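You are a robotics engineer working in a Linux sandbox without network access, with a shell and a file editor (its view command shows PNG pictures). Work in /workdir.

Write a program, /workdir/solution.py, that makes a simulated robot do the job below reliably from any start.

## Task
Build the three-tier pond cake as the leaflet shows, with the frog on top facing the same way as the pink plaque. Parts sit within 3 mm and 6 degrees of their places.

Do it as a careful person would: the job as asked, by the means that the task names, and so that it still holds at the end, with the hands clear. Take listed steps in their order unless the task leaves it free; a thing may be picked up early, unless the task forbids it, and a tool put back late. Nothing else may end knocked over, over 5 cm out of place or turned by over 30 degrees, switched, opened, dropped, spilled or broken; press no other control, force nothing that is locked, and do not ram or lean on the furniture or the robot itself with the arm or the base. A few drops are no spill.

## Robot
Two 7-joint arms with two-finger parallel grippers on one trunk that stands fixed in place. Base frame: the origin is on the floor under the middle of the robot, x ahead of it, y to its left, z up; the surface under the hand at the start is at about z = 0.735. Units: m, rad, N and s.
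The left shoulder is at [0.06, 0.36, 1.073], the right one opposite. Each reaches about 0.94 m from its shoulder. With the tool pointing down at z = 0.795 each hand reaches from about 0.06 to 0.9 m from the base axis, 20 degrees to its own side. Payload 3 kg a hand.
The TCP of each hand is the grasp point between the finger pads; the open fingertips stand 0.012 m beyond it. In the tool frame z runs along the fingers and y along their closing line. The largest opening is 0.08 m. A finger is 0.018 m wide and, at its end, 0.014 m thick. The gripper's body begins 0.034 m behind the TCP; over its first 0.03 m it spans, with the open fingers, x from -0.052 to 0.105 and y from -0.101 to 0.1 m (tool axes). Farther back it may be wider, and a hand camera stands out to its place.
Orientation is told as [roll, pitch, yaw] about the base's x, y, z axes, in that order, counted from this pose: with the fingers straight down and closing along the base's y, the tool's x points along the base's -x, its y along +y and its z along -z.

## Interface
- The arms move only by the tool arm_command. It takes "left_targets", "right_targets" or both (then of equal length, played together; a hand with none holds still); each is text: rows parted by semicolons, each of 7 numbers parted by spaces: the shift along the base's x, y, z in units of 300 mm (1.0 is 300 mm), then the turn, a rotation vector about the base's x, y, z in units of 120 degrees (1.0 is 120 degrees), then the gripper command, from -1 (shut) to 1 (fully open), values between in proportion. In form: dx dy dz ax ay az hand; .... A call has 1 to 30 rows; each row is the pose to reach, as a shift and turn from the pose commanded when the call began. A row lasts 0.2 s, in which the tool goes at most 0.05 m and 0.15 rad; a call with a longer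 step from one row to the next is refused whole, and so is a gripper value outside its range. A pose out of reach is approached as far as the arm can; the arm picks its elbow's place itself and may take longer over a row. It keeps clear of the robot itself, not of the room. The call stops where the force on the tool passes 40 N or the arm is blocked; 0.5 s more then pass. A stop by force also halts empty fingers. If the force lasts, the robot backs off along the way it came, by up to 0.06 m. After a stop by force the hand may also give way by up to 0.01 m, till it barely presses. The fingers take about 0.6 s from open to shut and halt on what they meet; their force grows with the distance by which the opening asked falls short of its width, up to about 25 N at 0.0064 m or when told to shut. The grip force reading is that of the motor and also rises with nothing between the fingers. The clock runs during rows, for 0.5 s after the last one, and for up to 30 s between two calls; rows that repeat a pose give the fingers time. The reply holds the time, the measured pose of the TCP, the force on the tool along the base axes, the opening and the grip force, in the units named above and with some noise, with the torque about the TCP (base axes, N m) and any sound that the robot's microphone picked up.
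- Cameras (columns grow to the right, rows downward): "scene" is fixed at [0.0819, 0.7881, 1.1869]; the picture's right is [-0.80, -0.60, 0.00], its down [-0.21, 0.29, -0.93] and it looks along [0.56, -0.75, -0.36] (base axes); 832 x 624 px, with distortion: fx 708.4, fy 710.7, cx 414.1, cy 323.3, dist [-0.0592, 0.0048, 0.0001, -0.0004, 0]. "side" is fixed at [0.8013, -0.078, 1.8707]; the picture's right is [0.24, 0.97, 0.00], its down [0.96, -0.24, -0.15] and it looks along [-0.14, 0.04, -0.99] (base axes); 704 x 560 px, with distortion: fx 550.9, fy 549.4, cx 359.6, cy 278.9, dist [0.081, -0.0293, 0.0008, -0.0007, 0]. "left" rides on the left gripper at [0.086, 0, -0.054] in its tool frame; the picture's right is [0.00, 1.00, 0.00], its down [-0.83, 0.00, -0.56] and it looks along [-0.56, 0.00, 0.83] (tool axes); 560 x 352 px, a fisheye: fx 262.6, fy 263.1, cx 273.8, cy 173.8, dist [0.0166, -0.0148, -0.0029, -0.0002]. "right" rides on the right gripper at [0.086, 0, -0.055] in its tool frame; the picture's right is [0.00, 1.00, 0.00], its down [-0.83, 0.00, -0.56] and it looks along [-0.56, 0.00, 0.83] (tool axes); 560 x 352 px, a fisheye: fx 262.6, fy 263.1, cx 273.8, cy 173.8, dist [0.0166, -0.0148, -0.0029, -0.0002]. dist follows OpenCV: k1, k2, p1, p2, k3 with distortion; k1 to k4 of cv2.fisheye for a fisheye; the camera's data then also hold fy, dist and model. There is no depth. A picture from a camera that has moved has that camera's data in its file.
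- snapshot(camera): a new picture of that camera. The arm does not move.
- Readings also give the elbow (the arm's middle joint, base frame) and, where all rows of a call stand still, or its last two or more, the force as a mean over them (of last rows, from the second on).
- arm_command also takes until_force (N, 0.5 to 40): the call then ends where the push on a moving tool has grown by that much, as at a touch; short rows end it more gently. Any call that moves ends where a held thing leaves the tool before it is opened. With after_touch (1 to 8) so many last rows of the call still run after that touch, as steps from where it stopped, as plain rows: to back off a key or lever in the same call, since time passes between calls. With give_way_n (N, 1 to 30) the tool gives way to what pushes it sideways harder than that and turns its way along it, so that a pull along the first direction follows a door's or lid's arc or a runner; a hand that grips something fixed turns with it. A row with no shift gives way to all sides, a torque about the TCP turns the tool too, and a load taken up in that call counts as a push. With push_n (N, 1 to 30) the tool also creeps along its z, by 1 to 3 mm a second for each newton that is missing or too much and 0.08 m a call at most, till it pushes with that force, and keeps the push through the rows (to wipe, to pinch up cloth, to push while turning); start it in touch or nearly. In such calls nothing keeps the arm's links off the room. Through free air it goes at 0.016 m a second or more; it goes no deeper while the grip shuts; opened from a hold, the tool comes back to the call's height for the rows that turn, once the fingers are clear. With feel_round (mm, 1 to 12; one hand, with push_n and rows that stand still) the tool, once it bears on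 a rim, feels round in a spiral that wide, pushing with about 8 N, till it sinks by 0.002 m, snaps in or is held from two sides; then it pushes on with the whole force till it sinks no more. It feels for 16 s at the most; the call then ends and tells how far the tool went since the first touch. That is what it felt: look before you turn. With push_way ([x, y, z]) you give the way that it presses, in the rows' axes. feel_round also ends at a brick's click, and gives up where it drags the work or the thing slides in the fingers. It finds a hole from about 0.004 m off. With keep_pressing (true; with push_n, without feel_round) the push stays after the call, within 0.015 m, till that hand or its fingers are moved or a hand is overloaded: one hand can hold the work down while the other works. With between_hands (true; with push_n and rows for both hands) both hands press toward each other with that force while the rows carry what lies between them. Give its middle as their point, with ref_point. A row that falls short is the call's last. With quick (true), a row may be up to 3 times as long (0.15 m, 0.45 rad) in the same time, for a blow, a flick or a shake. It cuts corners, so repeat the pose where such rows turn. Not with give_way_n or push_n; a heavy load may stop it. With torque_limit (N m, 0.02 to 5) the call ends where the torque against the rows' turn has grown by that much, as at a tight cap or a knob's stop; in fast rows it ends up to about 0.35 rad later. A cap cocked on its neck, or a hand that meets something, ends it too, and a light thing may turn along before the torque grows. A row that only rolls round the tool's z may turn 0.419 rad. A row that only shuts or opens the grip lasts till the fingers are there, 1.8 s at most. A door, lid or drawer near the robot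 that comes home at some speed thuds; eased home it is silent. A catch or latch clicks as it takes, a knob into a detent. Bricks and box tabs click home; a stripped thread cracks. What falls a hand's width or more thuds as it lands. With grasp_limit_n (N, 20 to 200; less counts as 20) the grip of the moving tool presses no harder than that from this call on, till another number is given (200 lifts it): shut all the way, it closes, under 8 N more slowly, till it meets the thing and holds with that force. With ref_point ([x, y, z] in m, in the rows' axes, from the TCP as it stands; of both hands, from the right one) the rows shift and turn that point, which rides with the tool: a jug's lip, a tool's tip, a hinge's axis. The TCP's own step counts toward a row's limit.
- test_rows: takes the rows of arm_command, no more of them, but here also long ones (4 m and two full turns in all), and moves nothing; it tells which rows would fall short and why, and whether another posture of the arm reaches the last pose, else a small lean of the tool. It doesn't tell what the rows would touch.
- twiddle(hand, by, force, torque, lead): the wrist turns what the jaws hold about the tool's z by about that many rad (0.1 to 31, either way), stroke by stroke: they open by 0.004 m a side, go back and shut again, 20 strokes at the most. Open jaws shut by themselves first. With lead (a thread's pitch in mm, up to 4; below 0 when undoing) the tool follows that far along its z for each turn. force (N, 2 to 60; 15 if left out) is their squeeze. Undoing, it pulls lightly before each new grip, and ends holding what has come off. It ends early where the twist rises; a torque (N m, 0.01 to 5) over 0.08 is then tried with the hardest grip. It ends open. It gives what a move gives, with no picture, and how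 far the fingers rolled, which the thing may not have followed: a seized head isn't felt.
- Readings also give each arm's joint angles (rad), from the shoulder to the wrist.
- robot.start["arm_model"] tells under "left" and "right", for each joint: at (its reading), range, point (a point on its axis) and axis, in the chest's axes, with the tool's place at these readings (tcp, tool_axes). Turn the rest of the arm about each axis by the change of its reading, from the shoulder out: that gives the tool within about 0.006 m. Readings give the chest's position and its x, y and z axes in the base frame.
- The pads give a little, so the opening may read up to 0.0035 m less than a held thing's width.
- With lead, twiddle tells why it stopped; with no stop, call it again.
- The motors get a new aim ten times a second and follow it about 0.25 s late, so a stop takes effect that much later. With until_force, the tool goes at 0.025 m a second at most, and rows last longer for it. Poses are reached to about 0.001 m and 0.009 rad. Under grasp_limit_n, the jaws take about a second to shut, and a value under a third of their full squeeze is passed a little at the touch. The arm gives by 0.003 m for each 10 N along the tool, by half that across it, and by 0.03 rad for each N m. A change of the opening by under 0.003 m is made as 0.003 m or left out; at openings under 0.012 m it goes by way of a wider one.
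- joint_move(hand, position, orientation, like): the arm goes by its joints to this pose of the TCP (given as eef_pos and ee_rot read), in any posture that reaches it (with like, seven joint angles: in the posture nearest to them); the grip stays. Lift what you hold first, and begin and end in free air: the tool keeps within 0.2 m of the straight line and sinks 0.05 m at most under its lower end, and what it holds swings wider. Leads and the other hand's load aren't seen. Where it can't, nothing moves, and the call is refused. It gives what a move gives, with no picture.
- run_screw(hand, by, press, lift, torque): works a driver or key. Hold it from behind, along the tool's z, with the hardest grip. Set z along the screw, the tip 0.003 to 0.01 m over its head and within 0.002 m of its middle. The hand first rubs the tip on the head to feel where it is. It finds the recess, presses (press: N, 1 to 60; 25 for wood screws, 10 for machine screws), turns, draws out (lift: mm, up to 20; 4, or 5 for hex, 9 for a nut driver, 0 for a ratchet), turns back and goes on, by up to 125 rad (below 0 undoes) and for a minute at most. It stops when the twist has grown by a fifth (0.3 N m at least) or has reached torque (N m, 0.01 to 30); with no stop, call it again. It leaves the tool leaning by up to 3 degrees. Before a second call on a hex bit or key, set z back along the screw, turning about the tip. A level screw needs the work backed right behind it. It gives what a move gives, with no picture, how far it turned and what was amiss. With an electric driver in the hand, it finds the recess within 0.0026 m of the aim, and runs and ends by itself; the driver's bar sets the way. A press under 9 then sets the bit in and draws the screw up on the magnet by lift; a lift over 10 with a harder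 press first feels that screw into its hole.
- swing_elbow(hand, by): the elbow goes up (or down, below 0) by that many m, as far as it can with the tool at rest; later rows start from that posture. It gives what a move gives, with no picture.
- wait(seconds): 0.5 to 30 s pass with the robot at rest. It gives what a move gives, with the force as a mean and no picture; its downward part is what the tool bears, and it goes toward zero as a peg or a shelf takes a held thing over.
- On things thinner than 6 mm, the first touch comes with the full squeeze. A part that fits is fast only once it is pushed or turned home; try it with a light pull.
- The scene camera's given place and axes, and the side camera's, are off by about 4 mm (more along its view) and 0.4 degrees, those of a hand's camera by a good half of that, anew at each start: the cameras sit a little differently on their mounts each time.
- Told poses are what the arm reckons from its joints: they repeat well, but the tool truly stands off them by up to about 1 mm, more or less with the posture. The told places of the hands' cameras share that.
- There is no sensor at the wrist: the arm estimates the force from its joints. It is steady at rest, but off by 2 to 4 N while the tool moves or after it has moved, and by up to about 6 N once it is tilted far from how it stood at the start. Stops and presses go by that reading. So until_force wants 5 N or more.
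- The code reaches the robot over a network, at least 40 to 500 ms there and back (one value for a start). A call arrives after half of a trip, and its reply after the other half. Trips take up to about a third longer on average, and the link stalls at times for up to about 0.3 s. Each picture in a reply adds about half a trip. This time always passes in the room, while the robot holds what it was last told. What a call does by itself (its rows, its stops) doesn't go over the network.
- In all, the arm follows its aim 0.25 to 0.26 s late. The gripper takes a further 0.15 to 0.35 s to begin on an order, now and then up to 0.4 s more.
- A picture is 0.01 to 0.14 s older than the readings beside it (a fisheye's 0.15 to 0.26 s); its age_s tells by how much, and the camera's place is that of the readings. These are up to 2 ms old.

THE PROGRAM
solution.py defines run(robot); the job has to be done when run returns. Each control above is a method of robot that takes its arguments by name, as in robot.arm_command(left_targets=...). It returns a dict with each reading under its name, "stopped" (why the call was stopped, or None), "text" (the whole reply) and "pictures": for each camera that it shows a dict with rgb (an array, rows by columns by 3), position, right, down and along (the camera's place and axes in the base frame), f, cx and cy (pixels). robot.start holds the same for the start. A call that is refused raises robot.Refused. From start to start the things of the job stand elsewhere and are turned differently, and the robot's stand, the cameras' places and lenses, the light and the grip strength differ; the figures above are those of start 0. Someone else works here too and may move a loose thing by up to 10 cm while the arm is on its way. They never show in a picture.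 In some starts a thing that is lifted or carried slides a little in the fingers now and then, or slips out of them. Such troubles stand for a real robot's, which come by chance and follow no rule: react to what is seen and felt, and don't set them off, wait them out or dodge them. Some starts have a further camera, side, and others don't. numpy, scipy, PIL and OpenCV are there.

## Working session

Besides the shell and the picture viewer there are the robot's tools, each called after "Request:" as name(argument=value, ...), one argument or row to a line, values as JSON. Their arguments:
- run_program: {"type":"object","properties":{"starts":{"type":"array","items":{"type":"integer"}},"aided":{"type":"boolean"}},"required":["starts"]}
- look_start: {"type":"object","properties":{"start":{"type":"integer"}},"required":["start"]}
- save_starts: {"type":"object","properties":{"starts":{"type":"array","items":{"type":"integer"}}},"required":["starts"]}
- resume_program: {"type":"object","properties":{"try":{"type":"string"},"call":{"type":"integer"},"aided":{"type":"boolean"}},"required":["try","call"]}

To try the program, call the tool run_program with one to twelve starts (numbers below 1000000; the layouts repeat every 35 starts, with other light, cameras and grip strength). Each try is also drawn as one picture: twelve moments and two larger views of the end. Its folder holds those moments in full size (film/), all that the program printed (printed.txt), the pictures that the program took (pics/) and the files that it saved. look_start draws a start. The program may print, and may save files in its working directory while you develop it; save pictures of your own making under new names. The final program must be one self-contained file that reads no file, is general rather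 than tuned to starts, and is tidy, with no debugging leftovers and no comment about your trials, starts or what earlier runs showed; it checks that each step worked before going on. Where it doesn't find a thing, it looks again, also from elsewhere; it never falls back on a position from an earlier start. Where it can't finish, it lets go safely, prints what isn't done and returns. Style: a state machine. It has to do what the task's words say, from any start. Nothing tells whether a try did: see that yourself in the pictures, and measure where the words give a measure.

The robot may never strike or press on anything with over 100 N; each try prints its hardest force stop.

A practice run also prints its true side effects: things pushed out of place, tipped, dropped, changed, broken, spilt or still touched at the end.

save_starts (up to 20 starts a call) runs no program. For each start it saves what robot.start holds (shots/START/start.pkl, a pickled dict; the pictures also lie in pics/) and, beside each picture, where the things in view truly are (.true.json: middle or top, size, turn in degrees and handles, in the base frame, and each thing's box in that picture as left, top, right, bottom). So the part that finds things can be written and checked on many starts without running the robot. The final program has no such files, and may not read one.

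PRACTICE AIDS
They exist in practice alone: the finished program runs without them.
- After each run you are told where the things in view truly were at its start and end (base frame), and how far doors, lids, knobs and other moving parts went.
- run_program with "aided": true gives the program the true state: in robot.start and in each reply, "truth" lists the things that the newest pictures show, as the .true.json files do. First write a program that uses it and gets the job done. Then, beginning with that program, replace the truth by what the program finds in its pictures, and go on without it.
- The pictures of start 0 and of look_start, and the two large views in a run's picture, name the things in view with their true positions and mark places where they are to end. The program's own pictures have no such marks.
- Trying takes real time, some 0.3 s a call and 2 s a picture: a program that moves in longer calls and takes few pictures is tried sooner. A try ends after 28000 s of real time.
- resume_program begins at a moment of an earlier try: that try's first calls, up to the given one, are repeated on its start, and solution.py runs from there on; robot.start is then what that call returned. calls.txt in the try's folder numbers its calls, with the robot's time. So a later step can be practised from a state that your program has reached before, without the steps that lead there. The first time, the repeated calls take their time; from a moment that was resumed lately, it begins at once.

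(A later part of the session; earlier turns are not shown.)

```bash
cd /workdir; ls; wc -l src/*.py; cat dev/build.sh; cat src/a_base.py src/f_arm.py
```

```text
__pycache__
dev
pics
runs
shots
solution.py
src
start0
   105 src/a_base.py
   122 src/b_view.py
   131 src/c_shape.py
   138 src/d_fit.py
   168 src/e_parts.py
   170 src/f_arm.py
   435 src/g_world.py
   398 src/h_plan.py
   413 src/i_job.py
  2080 total
#!/bin/bash
# usage: build.sh [extra files]; writes solution.py = src + extras + recorder
cd /workdir; cat src/*.py "$@" dev/recorder.py > solution.py; python -m py_compile solution.py && wc -l solution.py
"""Builds the three-tier pond cake of the leaflet with two arms and their hand cameras."""
import itertools
from collections import namedtuple
from dataclasses import dataclass, replace
from functools import cached_property, lru_cache

import cv2
import numpy as np
from scipy import ndimage
from scipy.linalg import expm
from scipy.optimize import linear_sum_assignment
from scipy.spatial.transform import Rotation

MM = 0.001
DEG = np.pi / 180
UP = np.array([0.0, 0.0, 1.0])
TABLE_Z = 0.735
HANDS = ("left", "right")


class Trouble(Exception):
    """A step did not work out."""


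class NoWay(Trouble):
    """An arm has no free way to its goal."""


# ---------------------------------------------------------------- geometry

def unit(v):
    return v / (np.linalg.norm(v, axis=-1, keepdims=True) + 1e-12)


def dot(a, b):
    return (a * b).sum(-1)


def turn(vector):
    return Rotation.from_rotvec(vector).as_matrix()


def euler(order, *angles):
    """Rotations about the turning axes, in this order, for arrays of angles."""
    angles = np.stack(np.broadcast_arrays(*angles), -1)
    return Rotation.from_euler(order, angles.reshape(-1, len(order))).as_matrix().reshape(angles.shape[:-1] + (3, 3))


def heading(angle):
    """The level unit vector(s) at this angle from the base's x."""
    return np.stack([np.cos(angle), np.sin(angle), np.zeros_like(angle)], -1)


def wrap(angle):
    return (angle + np.pi) % (2 * np.pi) - np.pi


def frame(position=(0, 0, 0), rotation=np.eye(3)):
    """A pose, or an array of them, as 4 x 4 matrices."""
    f = np.zeros(np.broadcast_shapes(np.shape(position)[:-1], rotation.shape[:-2]) + (4, 4))
    f[..., :3, :3], f[..., :3, 3], f[..., 3, 3] = rotation, position, 1
    return f


def standing(x, y, z, yaw=0.0):
    return frame((x, y, z), turn(UP * yaw))


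def apply(f, points):
    """The points (n x 3) of a frame, or of each of an array of frames, in the frame's parent."""
    return points @ np.swapaxes(f[..., :3, :3], -1, -2) + f[..., None, :3, 3]


def shifted(f, shift):
    return frame(f[..., :3, 3] + shift, f[..., :3, :3])


def at_height(f, z):
    return shifted(f, UP * (z - f[2, 3]))


def bearing_of(direction):
    return np.arctan2(direction[1], direction[0])


def yaw_of(f):
    return bearing_of(f[:3, 0])


def tilt_of(tool):
    return np.arctan2(-tool[2, 0], -tool[2, 2])


def gap(a, b):
    """The level distance between two points."""
    return float(np.hypot(a[0] - b[0], a[1] - b[1]))


def grid(*axes):
    return np.stack(np.meshgrid(*axes, indexing="ij"), -1)


def tool_axes(yaw, tilt, roll=0.0):
    """The tool's axes. At yaw 0 the camera is on the robot's side; a positive tilt lowers it."""
    return euler("ZYX", yaw, np.negative(tilt), roll) @ np.diag([-1.0, 1.0, -1.0])


# ---------------------------------------------------------------- arms

# An arm is always used with its elbow up. Its six angles are then: the bearing of its plane, the rise of
# the upper arm, the dip of the forearm, and the wrist's roll, bend and twist.
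SHOULDERS = {"left": np.array([0.06, 0.36, 1.073]), "right": np.array([0.06, -0.36, 1.073])}
SIDE = {"left": 1, "right": -1}
UPPER_ARM, FOREARM, WRIST_OFFSET, HAND_LENGTH = 0.3266, 0.3928, 0.088, 0.207
UPPER_KINK, FORE_KINK = 14.6 * DEG, 12.1 * DEG
TWIST_RANGE, INWARD_LIMIT = (-3.48, 1.91), 1.17
HAND_TO_TOOL = np.array([[0.0, 0, 1], [0, 1, 0], [-1, 0, 0]])
WIDE = 0.08
Links = namedtuple("Links", "elbow wrist fore_axes flange tool")


def reach_to(hand, wrist):
    """The first three angles that put the wrist there, and its distance from the shoulder."""
    line = wrist - SHOULDERS[hand]
    stretch = np.linalg.norm(line, axis=-1)
    slope = np.arcsin(line[..., 2] / stretch)
    rise, dip = (np.arccos(np.clip((a * a + stretch ** 2 - b * b) / (2 * a * stretch), -1, 1))
                 for a, b in ((UPPER_ARM, FOREARM), (FOREARM, UPPER_ARM)))
    return np.arctan2(line[..., 1], line[..., 0]), rise + slope, dip - slope, stretch


def angles_for(hand, tools):
    """The arm's angles at these tool frames, and whether it gets there with room to spare."""
    along, across, front = (axis[..., None, :] for axis in np.moveaxis(tools[..., :3, :3] @ HAND_TO_TOOL.T, -1, 0))
    flange = tools[..., None, :3, 3] - HAND_LENGTH * along

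    def solve(twist):
        out = front * np.cos(twist)[..., None] - across * np.sin(twist)[..., None]
        hinge = np.cross(out, along)
        bearing, rise, dip, stretch = reach_to(hand, flange - WRIST_OFFSET * out)
        forearm = heading(bearing) * np.cos(dip + FORE_KINK)[..., None] - UP * np.sin(dip + FORE_KINK)[..., None]
        level = heading(bearing + np.pi / 2)
        roll = np.arctan2(dot(np.cross(level, hinge), forearm), dot(level, hinge))
        bend = np.arctan2(dot(forearm, out), dot(forearm, along))
        return np.stack(np.broadcast_arrays(bearing, rise, dip, roll, bend, twist), -1), dot(forearm, hinge), stretch

    twists = SIDE[hand] * np.linspace(TWIST_RANGE[0] - 0.1, TWIST_RANGE[1] + 0.1, 29)
    angles, skew, _ = solve(twists)
    roots = (skew[..., 1:] * skew[..., :-1] <= 0) & (angles[..., 1:, 4] > -0.6)
    best = np.where(roots, abs(angles[..., 1:, 3]), 9).argmin(-1)[..., None]
    before, after = (abs(np.take_along_axis(skew, best + k, -1)) for k in (0, 1))
    angles, _, stretch = solve(twists[best] + (twists[1] - twists[0]) * before / (before + after + 1e-12))
    angles, stretch = angles[..., 0, :], stretch[..., 0]
    inward, roll, bend, twist = -SIDE[hand] * angles[..., 0], abs(angles[..., 3]), angles[..., 4], SIDE[hand] * angles[..., 5]
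    return angles, (roots.any(-1) & (stretch > 0.23) & (stretch < 0.714) & (inward < INWARD_LIMIT) & (bend > -0.4) & (bend < 2.8)
                    & (roll < np.where(bend > 0.3, 2.3, 0.5)) & (twist > TWIST_RANGE[0]) & (twist < TWIST_RANGE[1]))


def links_at(hand, angles):
    bearing, rise, dip, roll, bend, twist = np.moveaxis(angles, -1, 0)
    elbow = SHOULDERS[hand] + UPPER_ARM * euler("ZY", bearing, -rise)[..., 0]
    wrist = elbow + FOREARM * euler("ZY", bearing, dip)[..., 0]
    fore_axes = euler("ZYX", bearing, dip + FORE_KINK, roll)
    flange = wrist + WRIST_OFFSET * (fore_axes @ euler("Y", bend))[..., 2]
    axes = fore_axes @ euler("YX", bend, -twist) @ HAND_TO_TOOL
    return Links(elbow, wrist, fore_axes, flange, frame(flange + HAND_LENGTH * axes[..., 2], axes))


def joints_of(hand, angles):
    """The robot's seven joint angles for the arm's six."""
    bearing, rise, dip, roll, bend, twist = angles
    side = SIDE[hand]
    return [float(q) for q in (-side * bearing, np.pi / 2 - rise - UPPER_KINK, 0, rise + dip + UPPER_KINK + FORE_KINK,
                               -side * roll, bend, side * twist)]


def told_pose(picture):
    u, _, v = np.linalg.svd(np.array([picture["right"], picture["down"], picture["along"]], float).T)
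    return frame(picture["position"], u @ v)


def way_between(first, last):
    """The shift and the rotation vector from one frame to another."""
    return last[:3, 3] - first[:3, 3], Rotation.from_matrix(last[:3, :3] @ first[:3, :3].T).as_rotvec()


class Arm:
    """An arm with its gripper and its camera. Its rows count from its aim, the pose last commanded."""

    def __init__(self, robot, hand):
        self.robot, self.hand = robot, hand
        self._read(robot.start)
        self.aim, self.asked = self.tool, WIDE
        self.camera = np.linalg.inv(self.tool) @ told_pose(robot.start["pictures"][hand])

    def _read(self, reply):
        roll, pitch, yaw = reply[f"{self.hand}_ee_rot"]
        self.tool = frame(reply[f"{self.hand}_eef_pos"], tool_axes(yaw, -pitch, roll))
        self.opening = reply[f"{self.hand}_opening"]
        self.stopped = reply.get("stopped")
        self.still = True

    def at(self, tool, shift, angle):
        way = way_between(self.tool, tool)
        return np.linalg.norm(way[0]) < shift and np.linalg.norm(way[1]) < angle

    def _rows(self, tool, step=0.04, rest=1, **options):
        """Moves straight to the tool frame; False where the robot stopped on the way."""
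        shift, vector = way_between(self.aim, tool)
        count = min(int(max(np.linalg.norm(shift) / step, np.linalg.norm(vector) / 0.12)) + 1, 30 - rest)
        way, jaws = np.r_[shift / 0.3, vector / (120 * DEG)], np.clip(self.asked / 0.04 - 1, -1, 1)
        rows = (np.r_[way * min(k / count, 1), jaws] for k in range(1, count + rest + 1))
        text = ";".join(" ".join(f"{number:.5f}" for number in row) for row in rows)
        self._read(self.robot.arm_command(**{f"{self.hand}_targets": text}, **options))
        share = np.clip((self.tool - self.aim)[:3, 3] @ shift / (shift @ shift + 1e-12), 0, 1) if self.stopped else 1
        aim = frame(self.aim[:3, 3] + share * shift, turn(share * vector) @ self.aim[:3, :3])
        self.aim = aim if self.at(aim, 3 * MM, 0.03) else self.tool
        return not self.stopped

    def _check(self, tool):
        if self.stopped or not self.at(tool, 0.008, 0.06):
            raise Trouble(f"the {self.hand} arm did not get there: {self.stopped or 'it fell short'}")

    def go(self, tool, step=0.04):
        """Moves straight through free air."""
        if not self.at(tool, 0.001, 0.01):
            self._rows(tool, step)
            self._check(tool)

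    def swing(self, first, last):
        """Moves its joints evenly from the first angles to the last, in pieces that the robot accepts."""
        tools = links_at(self.hand, np.linspace(first, last, 15)).tool
        path = tools[:, :3, 3]
        if self.at(tools[-1], 0.002, 0.02):
            return
        if min(path[0, 2], path[-1, 2]) - path[:, 2].min() < 0.03 and abs(path - np.linspace(path[0], path[-1], 15)).max() < 0.12:
            try:
                return self.jump(last)
            except self.robot.Refused:
                if abs(last - first).max() < 0.4:
                    raise
        self.swing(first, (first + last) / 2)
        self.swing((first + last) / 2, last)

    def jump(self, angles):
        """Moves through free air by its joints."""
        tool = links_at(self.hand, angles).tool
        orientation = Rotation.from_matrix(tool[:3, :3] @ tool_axes(0, 0)).as_euler("xyz")
        self._read(self.robot.joint_move(hand=self.hand, position=tool[:3, 3].tolist(), orientation=orientation.tolist(),
                                         like=joints_of(self.hand, angles)))
        self.aim, self.still = tool if self.at(tool, 3 * MM, 0.03) else self.tool, False
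        self._check(tool)

    def settle(self, tool):
        """Moves straight to the tool frame as exactly as it can."""
        if not self.at(tool, 0.5 * MM, 0.008) and self._rows(tool, 0.02) and not self.at(tool, 1.2 * MM, 0.015):
            self.aim = self.tool
            self._rows(tool)
        self._check(tool)

    def feel_to(self, tool, force, step):
        """Moves gently toward the tool frame; False where it met something first."""
        return self._rows(tool, step, rest=0, until_force=force)

    def set_jaws(self, opening):
        self.asked = opening
        self._rows(self.aim, rest=2, grasp_limit_n=20)

    def rest(self):
        self._read(self.robot.wait(seconds=0.5))

    def look(self):
        if not self.still:
            self.rest()
        return View(self.robot.snapshot(camera=self.hand)["pictures"][self.hand], self)
```

```bash
cd /workdir; cat src/i_job.py
```

```text
# ---------------------------------------------------------------- the job

# Where the hands look from at first, and where they look from next if that doesn't show all.
OVERVIEWS = (((0.42, 0.26), (0.42, -0.33)), ((0.56, 0.14), (0.56, -0.22)), ((0.36, 0.14), (0.36, -0.22)))
# The rounds of a search: the rows and columns of its raster over the table, and the distance to look from.
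SEARCHES = ((2, 4, 0.27), (6, 12, 0.24), (7, 14, 0.16))
# Where to try again when a pin has met the rim: millimetres along and across the camera's view.
PECKS = ((0, 0), (0, 0), (-2, 0), (2, 0), (-4, 0), (0, 2), (0, -2), (4, 0), (-2.5, 2.5), (-2.5, -2.5), (2.5, 2.5), (2.5, -2.5))
# The middle tier has four feet, so that its turn (in degrees) is tried as well.
TIER_PECKS = ((0, 0, 0), *((*at, spin) for at in PECKS[1:4] + PECKS[5:7] for spin in (0, -2.5, 2.5)), (0, 0, -5), (0, 0, 5))
# A camera less than this far over a thing shows neither its holes nor how far away it is.
GRAZING = 0.025
MOST_SETBACKS, MOST_PLANS = 25, 120


class Job:
    """The state machine. Each state is a method that returns the next one."""

    def __init__(self, robot):
        self.robot = robot
        self.arms = {hand: Arm(robot, hand) for hand in HANDS}
        self.arm = self.arms["left"]
        self.world = self.move = None
        self.grip = self.firm = None     # a held part's pose in the tool's frame, and the direction in which that is sure
        self.clues = []                  # where parts were last known to be before they went missing
        self.plans = self.setbacks = self.setbacks_in_a_row = self.pecks = 0

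    def run(self):
        state = self.orient
        while state:
            try:
                state = state()
            except (Trouble, ValueError, self.robot.Refused) as trouble:
                print(f"Setback: {trouble}")
                self.setbacks += 1
                self.setbacks_in_a_row += 1
                state = self.recover if self.setbacks <= MOST_SETBACKS + 3 else self.report

    # ---- what the states have in common

    @property
    def planner(self):
        return Planner(self.world, self.arms, 0.6 * self.setbacks_in_a_row, self.setbacks)

    def travel(self, hand, goal, terrain, opening=None):
        """Parks the other arm, then takes this one up, across and down to the goal."""
        if not self.arms[OTHER[hand]].at(PARKED[OTHER[hand]], 0.02, 0.2):
            self._follow_route(OTHER[hand], PARKED[OTHER[hand]], terrain, None)
        self._follow_route(hand, goal, terrain, opening)

    def _follow_route(self, hand, goal, terrain, opening):
        arm = self.arm = self.arms[hand]
        loaded = self.grip is not None and hand == self.move.hand
        load = apply(self.grip, self.move.part.kind.shape.hull) if loaded else np.zeros((0, 3))
        opening = None if loaded else opening
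        if not arm.at(goal, 0.01, 0.2):
            start, angles = Space(hand, terrain).route(arm.tool, goal, max(arm.opening, opening or 0), load,
                                                       low=loaded and self.move.part.kind.topples)
            arm.go(start)
            for leg in zip(angles, angles[1:]):
                arm.swing(*leg)
        if opening and abs(opening - arm.asked) > 1 * MM:
            arm.set_jaws(opening)
        arm.go(goal)

    def look_at(self, point, distance, but=(), **wishes):
        """A list with a new view of the point from about this distance; empty if no camera gets there."""
        terrain = self.world.terrain_unseen(self.carried)
        found = self.planner.viewpoint(point, distance, terrain, self.world.terrain([*but, *self.carried]), **wishes)
        if not found:
            return []
        try:
            self.travel(*found, terrain, WIDE)
        except NoWay:
            return []
        return [self.arm.look()]

    def checked(self, view):
        """The view, provided that it shows the cake where it is known to be."""
        if view.eye[2] > self.world.rim(self.world.seats[0]) + GRAZING and self.world.lacks(view, self.world.cake):
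            raise Trouble("the cake is not where it was")
        return view

    @property
    def carried(self):
        return [] if self.grip is None else [self.move.part]

    def lose(self, part):
        print(f"The {part.kind.name} is not where it should be.")
        self.clues.append(part.middle)
        self.setbacks_in_a_row += 1
        self.world.forget(part)
        return self.survey

    def held(self):
        """The held part, at its present pose."""
        self.move.part.pose = self.arm.tool @ self.grip
        if self.arm.opening < 0.3 * self.move.part.kind.width:
            raise Trouble(f"the {self.move.part.kind.name} has slipped out")
        return self.move.part

    def over_seat(self, height):
        """The tool frame that holds the part's foot so high over the rim of its seat."""
        goal = self.world.in_seat(self.move.seat, self.move.place @ self.grip)
        return shifted(goal @ np.linalg.inv(self.grip), UP * (self.move.part.kind.pin + height))

    # ---- finding things

    def orient(self):
        """Finds the cake, the racks and the leaflet from high up."""
        views = []
        for places in OVERVIEWS:
            for arm, (x, y) in zip(self.arms.values(), places):
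                arm.jump(angles_for(arm.hand, frame((x, y, 1.12), tool_axes(0, 0)))[0])
                views.append(arm.look())
            cake = find_cake(views)
            racks = cake and find_fixture(views, RACKS, cake.pose[:3, 3] + (0, -0.285, 0), [0], 0.05)
            leaflet = racks and find_fixture(views, LEAFLET, racks.pose[:3, 3] + (0.19, 0.03, 0), np.arange(-20, 21, 4) * DEG, 0.05)
            if leaflet:
                self.world = World(cake, racks, leaflet)
                return self.calibrate
        raise Trouble("the cake, the racks and the leaflet are not all in sight")

    def calibrate(self):
        """Looks at the cake from three sides with each hand, which tells how it stands and how the camera sits on the hand."""
        cake = self.world.cake
        for hand, arm in self.arms.items():
            views = [view for yaw in (60, -30, -130)
                     for view in self.look_at(cake.pose[:3, 3] + UP * 0.075, 0.175, hands=[hand], yaw=SIDE[hand] * yaw * DEG)]
            if len(views) > 1:
                cake.pose, mount = calibrate(views, CAKE.shape, turn_cake(views, cake.pose))
            if len(views) < 2 or any(judge([view], CAKE.shape, cake.pose).quality < CAKE.least for view in views):
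                self.world = None
                raise Trouble("the close views of the cake don't agree")
            arm.camera = arm.camera @ mount
        return self.survey

    def survey(self):
        """Looks for the parts that are missing: first where they were last, then ever more closely all over the table."""
        world, views = self.world, []
        clues = [np.r_[clue[:2], world.floor().top(clue)] for clue in self.clues]
        rounds = [(clues, 0.22)] * bool(clues) + [(world.raster(rows, columns), far) for rows, columns, far in SEARCHES]
        for index, (points, distance) in enumerate(rounds):
            if not any(map(world.missing, PARTS)):
                break
            for point in points:
                if not world.clear_views(views, point, 1.2 * distance if len(points) > 10 else 0.8 * distance):
                    views += map(self.checked, self.look_at(point + UP * 0.02, distance))
            if views and not world.parts:
                world.refit_fixtures(views)
            for examine, kind in itertools.product((self._examine, self._examine_propped)[:index + 1], PARTS):
                for spot in world.spots(views, kind) if world.missing(kind) else ():
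                    if world.missing(kind) and not world.taken(spot) and (part := examine(views, kind, spot)):
                        world.parts.append(part)
        self.clues = []
        return self.plan

    def _examine(self, views, kind, spot):
        """The part at a spot, or None. A doubtful match counts if a close look from another side bears it out."""
        world, first, yaw = self.world, None, None
        for view in world.clear_views(views, spot, kind.sight, kind.grip)[:1]:
            match = world.identify([view], kind, spot)
            if match.quality < 0.55 * kind.least:
                return None
            spot = np.r_[Thing(kind, match.pose).middle[:2], spot[2]]
            match = max(match, world.identify([view], kind, spot), key=lambda match: match.quality)
            first, yaw = Thing(kind, match.pose), yaw_of(view.tool) + np.pi / 2
            if match.quality > 1.25 * kind.least:
                return first
        for view in self.look_at(spot + UP * 0.025, 0.13 if kind.topples else 0.2, yaw=yaw):
            views.append(view)
            match = world.identify([view], kind, spot)
            if match.quality > kind.least:
                second = Thing(kind, match.pose)
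                if match.quality > 1.25 * kind.least or first and alike(second, first, 4 * MM, 15 * DEG):
                    return second
        return None

    def _examine_propped(self, views, kind, spot):
        """The part that leans on something at a spot, or None. It takes views from several sides to tell how it leans."""
        for look in range(3):
            near = self.world.clear_views(views, spot, kind.sight, kind.grip)[:3]
            if near:
                match = self.world.identify(near, kind, spot, propped=True)
                if match.quality < 0.55 * kind.least:
                    break
                if look and len(near) > 1 and match.quality > kind.least:
                    return Thing(kind, match.pose)
                spot = np.r_[Thing(kind, match.pose).middle[:2], spot[2]]
            if look < 2:
                views += self.look_at(spot + UP * 0.025, 0.13 if kind.topples else 0.2, yaw=yaw_of(self.arm.tool) + np.pi / 2)
        return None

    # ---- moving one part

    def plan(self):
        seats = self.world.open_seats()
        self.plans += 1
        if not seats:
            return self.inspect if self.setbacks_in_a_row < 2 else self.finish
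        planner = self.planner
        self.move = planner.rescue() or planner.next_move(seats) if self.plans < MOST_PLANS else None
        if not self.move:
            print(f"Step {seats[0].step} can't be done: a part is missing or can't be got at.")
            return self.finish
        return self.approach

    def approach(self):
        """Goes over the part and sees that it and its neighbours still lie as planned."""
        world, move, part = self.world, self.move, self.move.part
        self.travel(move.hand, shifted(move.pick, UP * HOVER), world.terrain(), move.opening)
        view, planned = self.checked(self.arm.look()), Thing(part.kind, part.pose)
        for other in () if self.setbacks_in_a_row else world.parts:
            if other not in [part] + world.seated() and gap(other.middle, part.middle) < 0.13 and world.lacks(view, other):
                return self.lose(other)
        views = [view] if world.shows(view, part) else self.look_at(part.middle, 0.15, but=[part])
        match = views and world.find_again(views[0], part)
        if not match or match.quality < 0.8 * part.kind.least:
            return self.lose(part)
        part.pose = match.pose
        if not alike(part, planned, 5 * MM, 10 * DEG):
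            return self.plan
        move.pick = follow(move.pick, planned, part)
        return self.grasp

    def grasp(self):
        """Lowers the open jaws round the part, looks once more and shuts them."""
        world, arm, move, part = self.world, self.arms[self.move.hand], self.move, self.move.part
        self.travel(move.hand, shifted(move.pick, UP * HOVER), world.terrain(), move.opening)
        if not arm.feel_to(move.pick, 9, 5 * MM):
            raise Trouble(f"the hand met something on its way down to the {part.kind.name}")
        arm.settle(move.pick)
        view = arm.look()
        if view.eye[2] > part.middle[2] + GRAZING and world.shows(view, part):
            match = world.confirm(view, part, 4 * MM)
            seen = Thing(part.kind, match.pose)
            if match.quality < 0.6 * part.kind.least or not alike(seen, part, 6 * MM, 15 * DEG):
                raise Trouble(f"the {part.kind.name} is not between the fingers")
            if not alike(seen, part, 2.5 * MM, 6 * DEG):
                arm.settle(follow(move.pick, part, seen))
                part.pose = seen.pose
        arm.set_jaws(0)
        if arm.opening < 0.3 * part.kind.width or move.seat and abs(arm.opening - part.kind.width) > 6 * MM:
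            raise Trouble(f"the jaws did not shut rightly on the {part.kind.name}")
        self.grip, self.firm = np.linalg.inv(arm.tool) @ part.pose, arm.tool[2, :3]
        if move.seat:
            self.grip = centred(self.grip, part.kind)
        return self.carry

    def carry(self):
        """Takes the part over its place: higher than all that sits on the cake, with the camera looking down on the seat."""
        world, move = self.world, self.move
        terrain, goal = world.terrain(but=[move.part]), shifted(move.place, UP * 0.02)
        if move.seat:
            rim, eye = world.rim(move.seat), apply(self.over_seat(0), CAMERA[None])[0, 2]
            tallest = terrain.top(world.cake.middle, 0.1) if move.seat.step else rim
            goal = self.over_seat(max(0.022, tallest + 0.01 - rim, rim + 2 * GRAZING - eye))
        self.travel(move.hand, goal, terrain)
        self.held()
        self.pecks = 0
        return self.align if move.seat else self.put_down

    def align(self):
        """Measures the part and its seat in one picture and brings the one just over the other."""
        world, arm, move = self.world, self.arm, self.move
        for _ in range(4):
            view, part = arm.look(), self.held()
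            match = find_in_hand(view, part, arm.tool[:3, :3] @ self.firm, world.things(but=[part]))
            if match.quality > 0.5 * part.kind.least:
                part.pose, self.grip = match.pose, np.linalg.inv(arm.tool) @ match.pose
            if view.eye[2] > world.rim(move.seat) + GRAZING and not world.refit(view, world.carrier(move.seat)):
                raise Trouble(f"the {move.seat.carrier.name} is not where it should be")
            goal = self.over_seat(4 * MM)
            if not Space(move.hand, world.terrain(but=[part])).hand_clear(self.over_seat(-part.kind.pin / 2)[None], move.opening)[0]:
                raise Trouble(f"the {part.kind.name} is held so that the hand would hit the cake")
            if arm.at(goal, 1.5 * MM, 0.03):
                break
            arm.go(at_height(goal, max(goal[2, 3], arm.tool[2, 3] - 0.003)))
            arm.go(at_height(goal, min(goal[2, 3] + 0.02, arm.tool[2, 3])))
            arm.settle(goal)
        return self.insert

    def insert(self):
        """Lowers the part by feel. On the rim it lifts it again, for another look or a try close by."""
        arm, move, pin = self.arm, self.move, self.move.part.kind.pin
        pecks = TIER_PECKS if move.part.kind is MIDDLE_TIER else [(*at, 0) for at in PECKS]
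        (along, across, spin), seat = pecks[self.pecks], self.world.seat_pose(move.seat)[:3, 3]
        aside = (along * np.cross(arm.tool[:3, 1], UP) + across * arm.tool[:3, 1]) * MM
        nudge = standing(*seat + aside, spin * DEG) @ frame(-seat)
        arm.settle(nudge @ self.over_seat(3 * MM))
        for _ in range(2):
            arm.feel_to(nudge @ self.over_seat(-pin - 1.5 * MM), 6, 2 * MM)
            left = self.held().pose[2, 3] - seat[2]
            if not 1.5 * MM < left < pin - 2 * MM:
                break
        if left < pin / 2:
            return self.release
        self.pecks += 1
        if abs(left - pin) > 2 * MM:
            self.grip = np.linalg.inv(arm.tool) @ shifted(move.part.pose, UP * (pin - left))
            self.firm = arm.tool[2, :3]
        arm.go(shifted(arm.tool, UP * 5 * MM))
        if self.pecks == len(pecks):
            raise Trouble(f"the {move.part.kind.name} does not go into its seat")
        return self.align if self.pecks % 7 == 1 else self.insert

    def put_down(self):
        self.arm.feel_to(self.move.place, 6, 3 * MM)
        return self.release

    def release(self):
        arm, move, part = self.arm, self.move, self.held()
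        arm.set_jaws(move.opening)
        self.grip = None
        part.pose = self.world.in_seat(move.seat, part.pose) if move.seat else at_rest(part).pose
        arm.go(shifted(arm.tool, UP * HOVER), 0.015)
        if move.seat and move.seat.step:
            return self.verify
        part.set_downs += 1
        return self.plan

    def verify(self):
        """Sees that the part has stayed in its seat."""
        world, seat, part = self.world, self.move.seat, self.move.part
        match = self._seen_seated(self.arm.look(), seat, part)
        if not match or not alike(Thing(part.kind, match.pose), part, SEATED_SHIFT, SEATED_TURN):
            for view in self.look_at(part.middle, 0.15, but=[part], yaw=yaw_of(self.arm.tool) + np.pi / 2):
                match = self._seen_seated(view, seat, part)
        if not match:
            return self.lose(part)
        part.pose = match.pose
        world.open_seats()
        if seat.part is not part:
            raise Trouble(f"the {part.kind.name} does not sit right")
        self.setbacks_in_a_row = 0
        return self.plan

    def _seen_seated(self, view, seat, part):
        world = self.world
        if self.checked(view).eye[2] > world.rim(seat) + GRAZING:
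            world.refit(view, world.carrier(seat))
        part.pose = world.in_seat(seat, part.pose)
        match = world.confirm(view, part, 4 * MM)
        return match if match.quality > 0.7 * part.kind.least and match.shown > 0.2 else None

    # ---- trouble, and the end

    def recover(self):
        """Lifts the hand clear, with the part if it still holds that."""
        arm = self.arm
        arm.rest()
        if not self.world:
            return self.orient
        if self.carried and arm.opening < 0.3 * self.move.part.kind.width:
            self.move.part.pose, self.grip = arm.tool @ self.grip, None
            self.lose(self.move.part)
        if not self.carried and arm.asked == 0:
            arm.set_jaws(self.move.opening)
        arm.go(at_height(arm.tool, max(arm.tool[2, 3], min(arm.tool[2, 3] + 0.06, 1.05))), 0.02)
        return self.relocate

    def relocate(self):
        """Sees from above where the cake stands now."""
        world, cake = self.world, self.world.cake
        if self.setbacks >= MOST_SETBACKS:
            return self.replan if self.carried else self.finish
        views, tilts = [], [tilt_of(self.arm.tool)] if any(not part.kind.topples for part in self.carried) else VIEW_TILTS
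        for yaw in (yaw_of(self.arm.tool) + np.pi, yaw_of(self.arm.tool) + np.pi / 2):
            views += self.look_at(cake.middle + UP * 0.1, 0.3, but=world.seated(), hands=[self.arm.hand], yaw=yaw, tilts=tilts)
            if self.carried:
                self.held()
            if not views or world.refit(views[0], cake, strictness=1):
                break
        else:
            if not world.find_cake_again(views):
                raise Trouble("the cake is not in sight")
        return self.replan if self.carried else self.survey

    def replan(self):
        """Finds another end for the move: once more the same seat, else a hole of the racks, the table or what lies below."""
        world, arm, move, part = self.world, self.arm, self.move, self.held()
        seats = [move.seat] * (bool(move.seat) and move.changes < 1) + world.free_holes(part.kind) * (move.changes < 2)
        self.move = self.planner.onward(move, arm.tool, seats) if move.changes < 5 else None
        if self.move:
            return self.carry
        self.move = replace(move, place=at_height(arm.tool, TABLE_Z + 0.014), seat=None)
        return self.put_down

    def inspect(self):
        """Looks the cake over from two sides, and closely at each part that seems to be gone."""
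        world = self.world
        views = [view for hand in HANDS for view in self.look_at(
            world.cake.pose[:3, 3] + UP * 0.17, 0.2, but=world.seated(), hands=[hand], yaw=-SIDE[hand] * 90 * DEG)]
        for part in world.seated():
            if any(world.lacks(view, part) for view in views):
                if any(world.lacks(view, part) for view in self.look_at(part.middle, 0.15, but=[part])):
                    return self.lose(part)
        return self.finish

    def finish(self):
        if self.world:
            self.travel(self.arm.hand, PARKED[self.arm.hand], self.world.terrain_unseen())
        return self.report

    def report(self):
        empty = [f"{seat.kind.name} (step {seat.step})" for seat in self.world.seats if not seat.part] if self.world else ["all"]
        print("Not done: " + ", ".join(empty) + "." if empty else "The pond cake is built.")


def run(robot):
    Job(robot).run()
```

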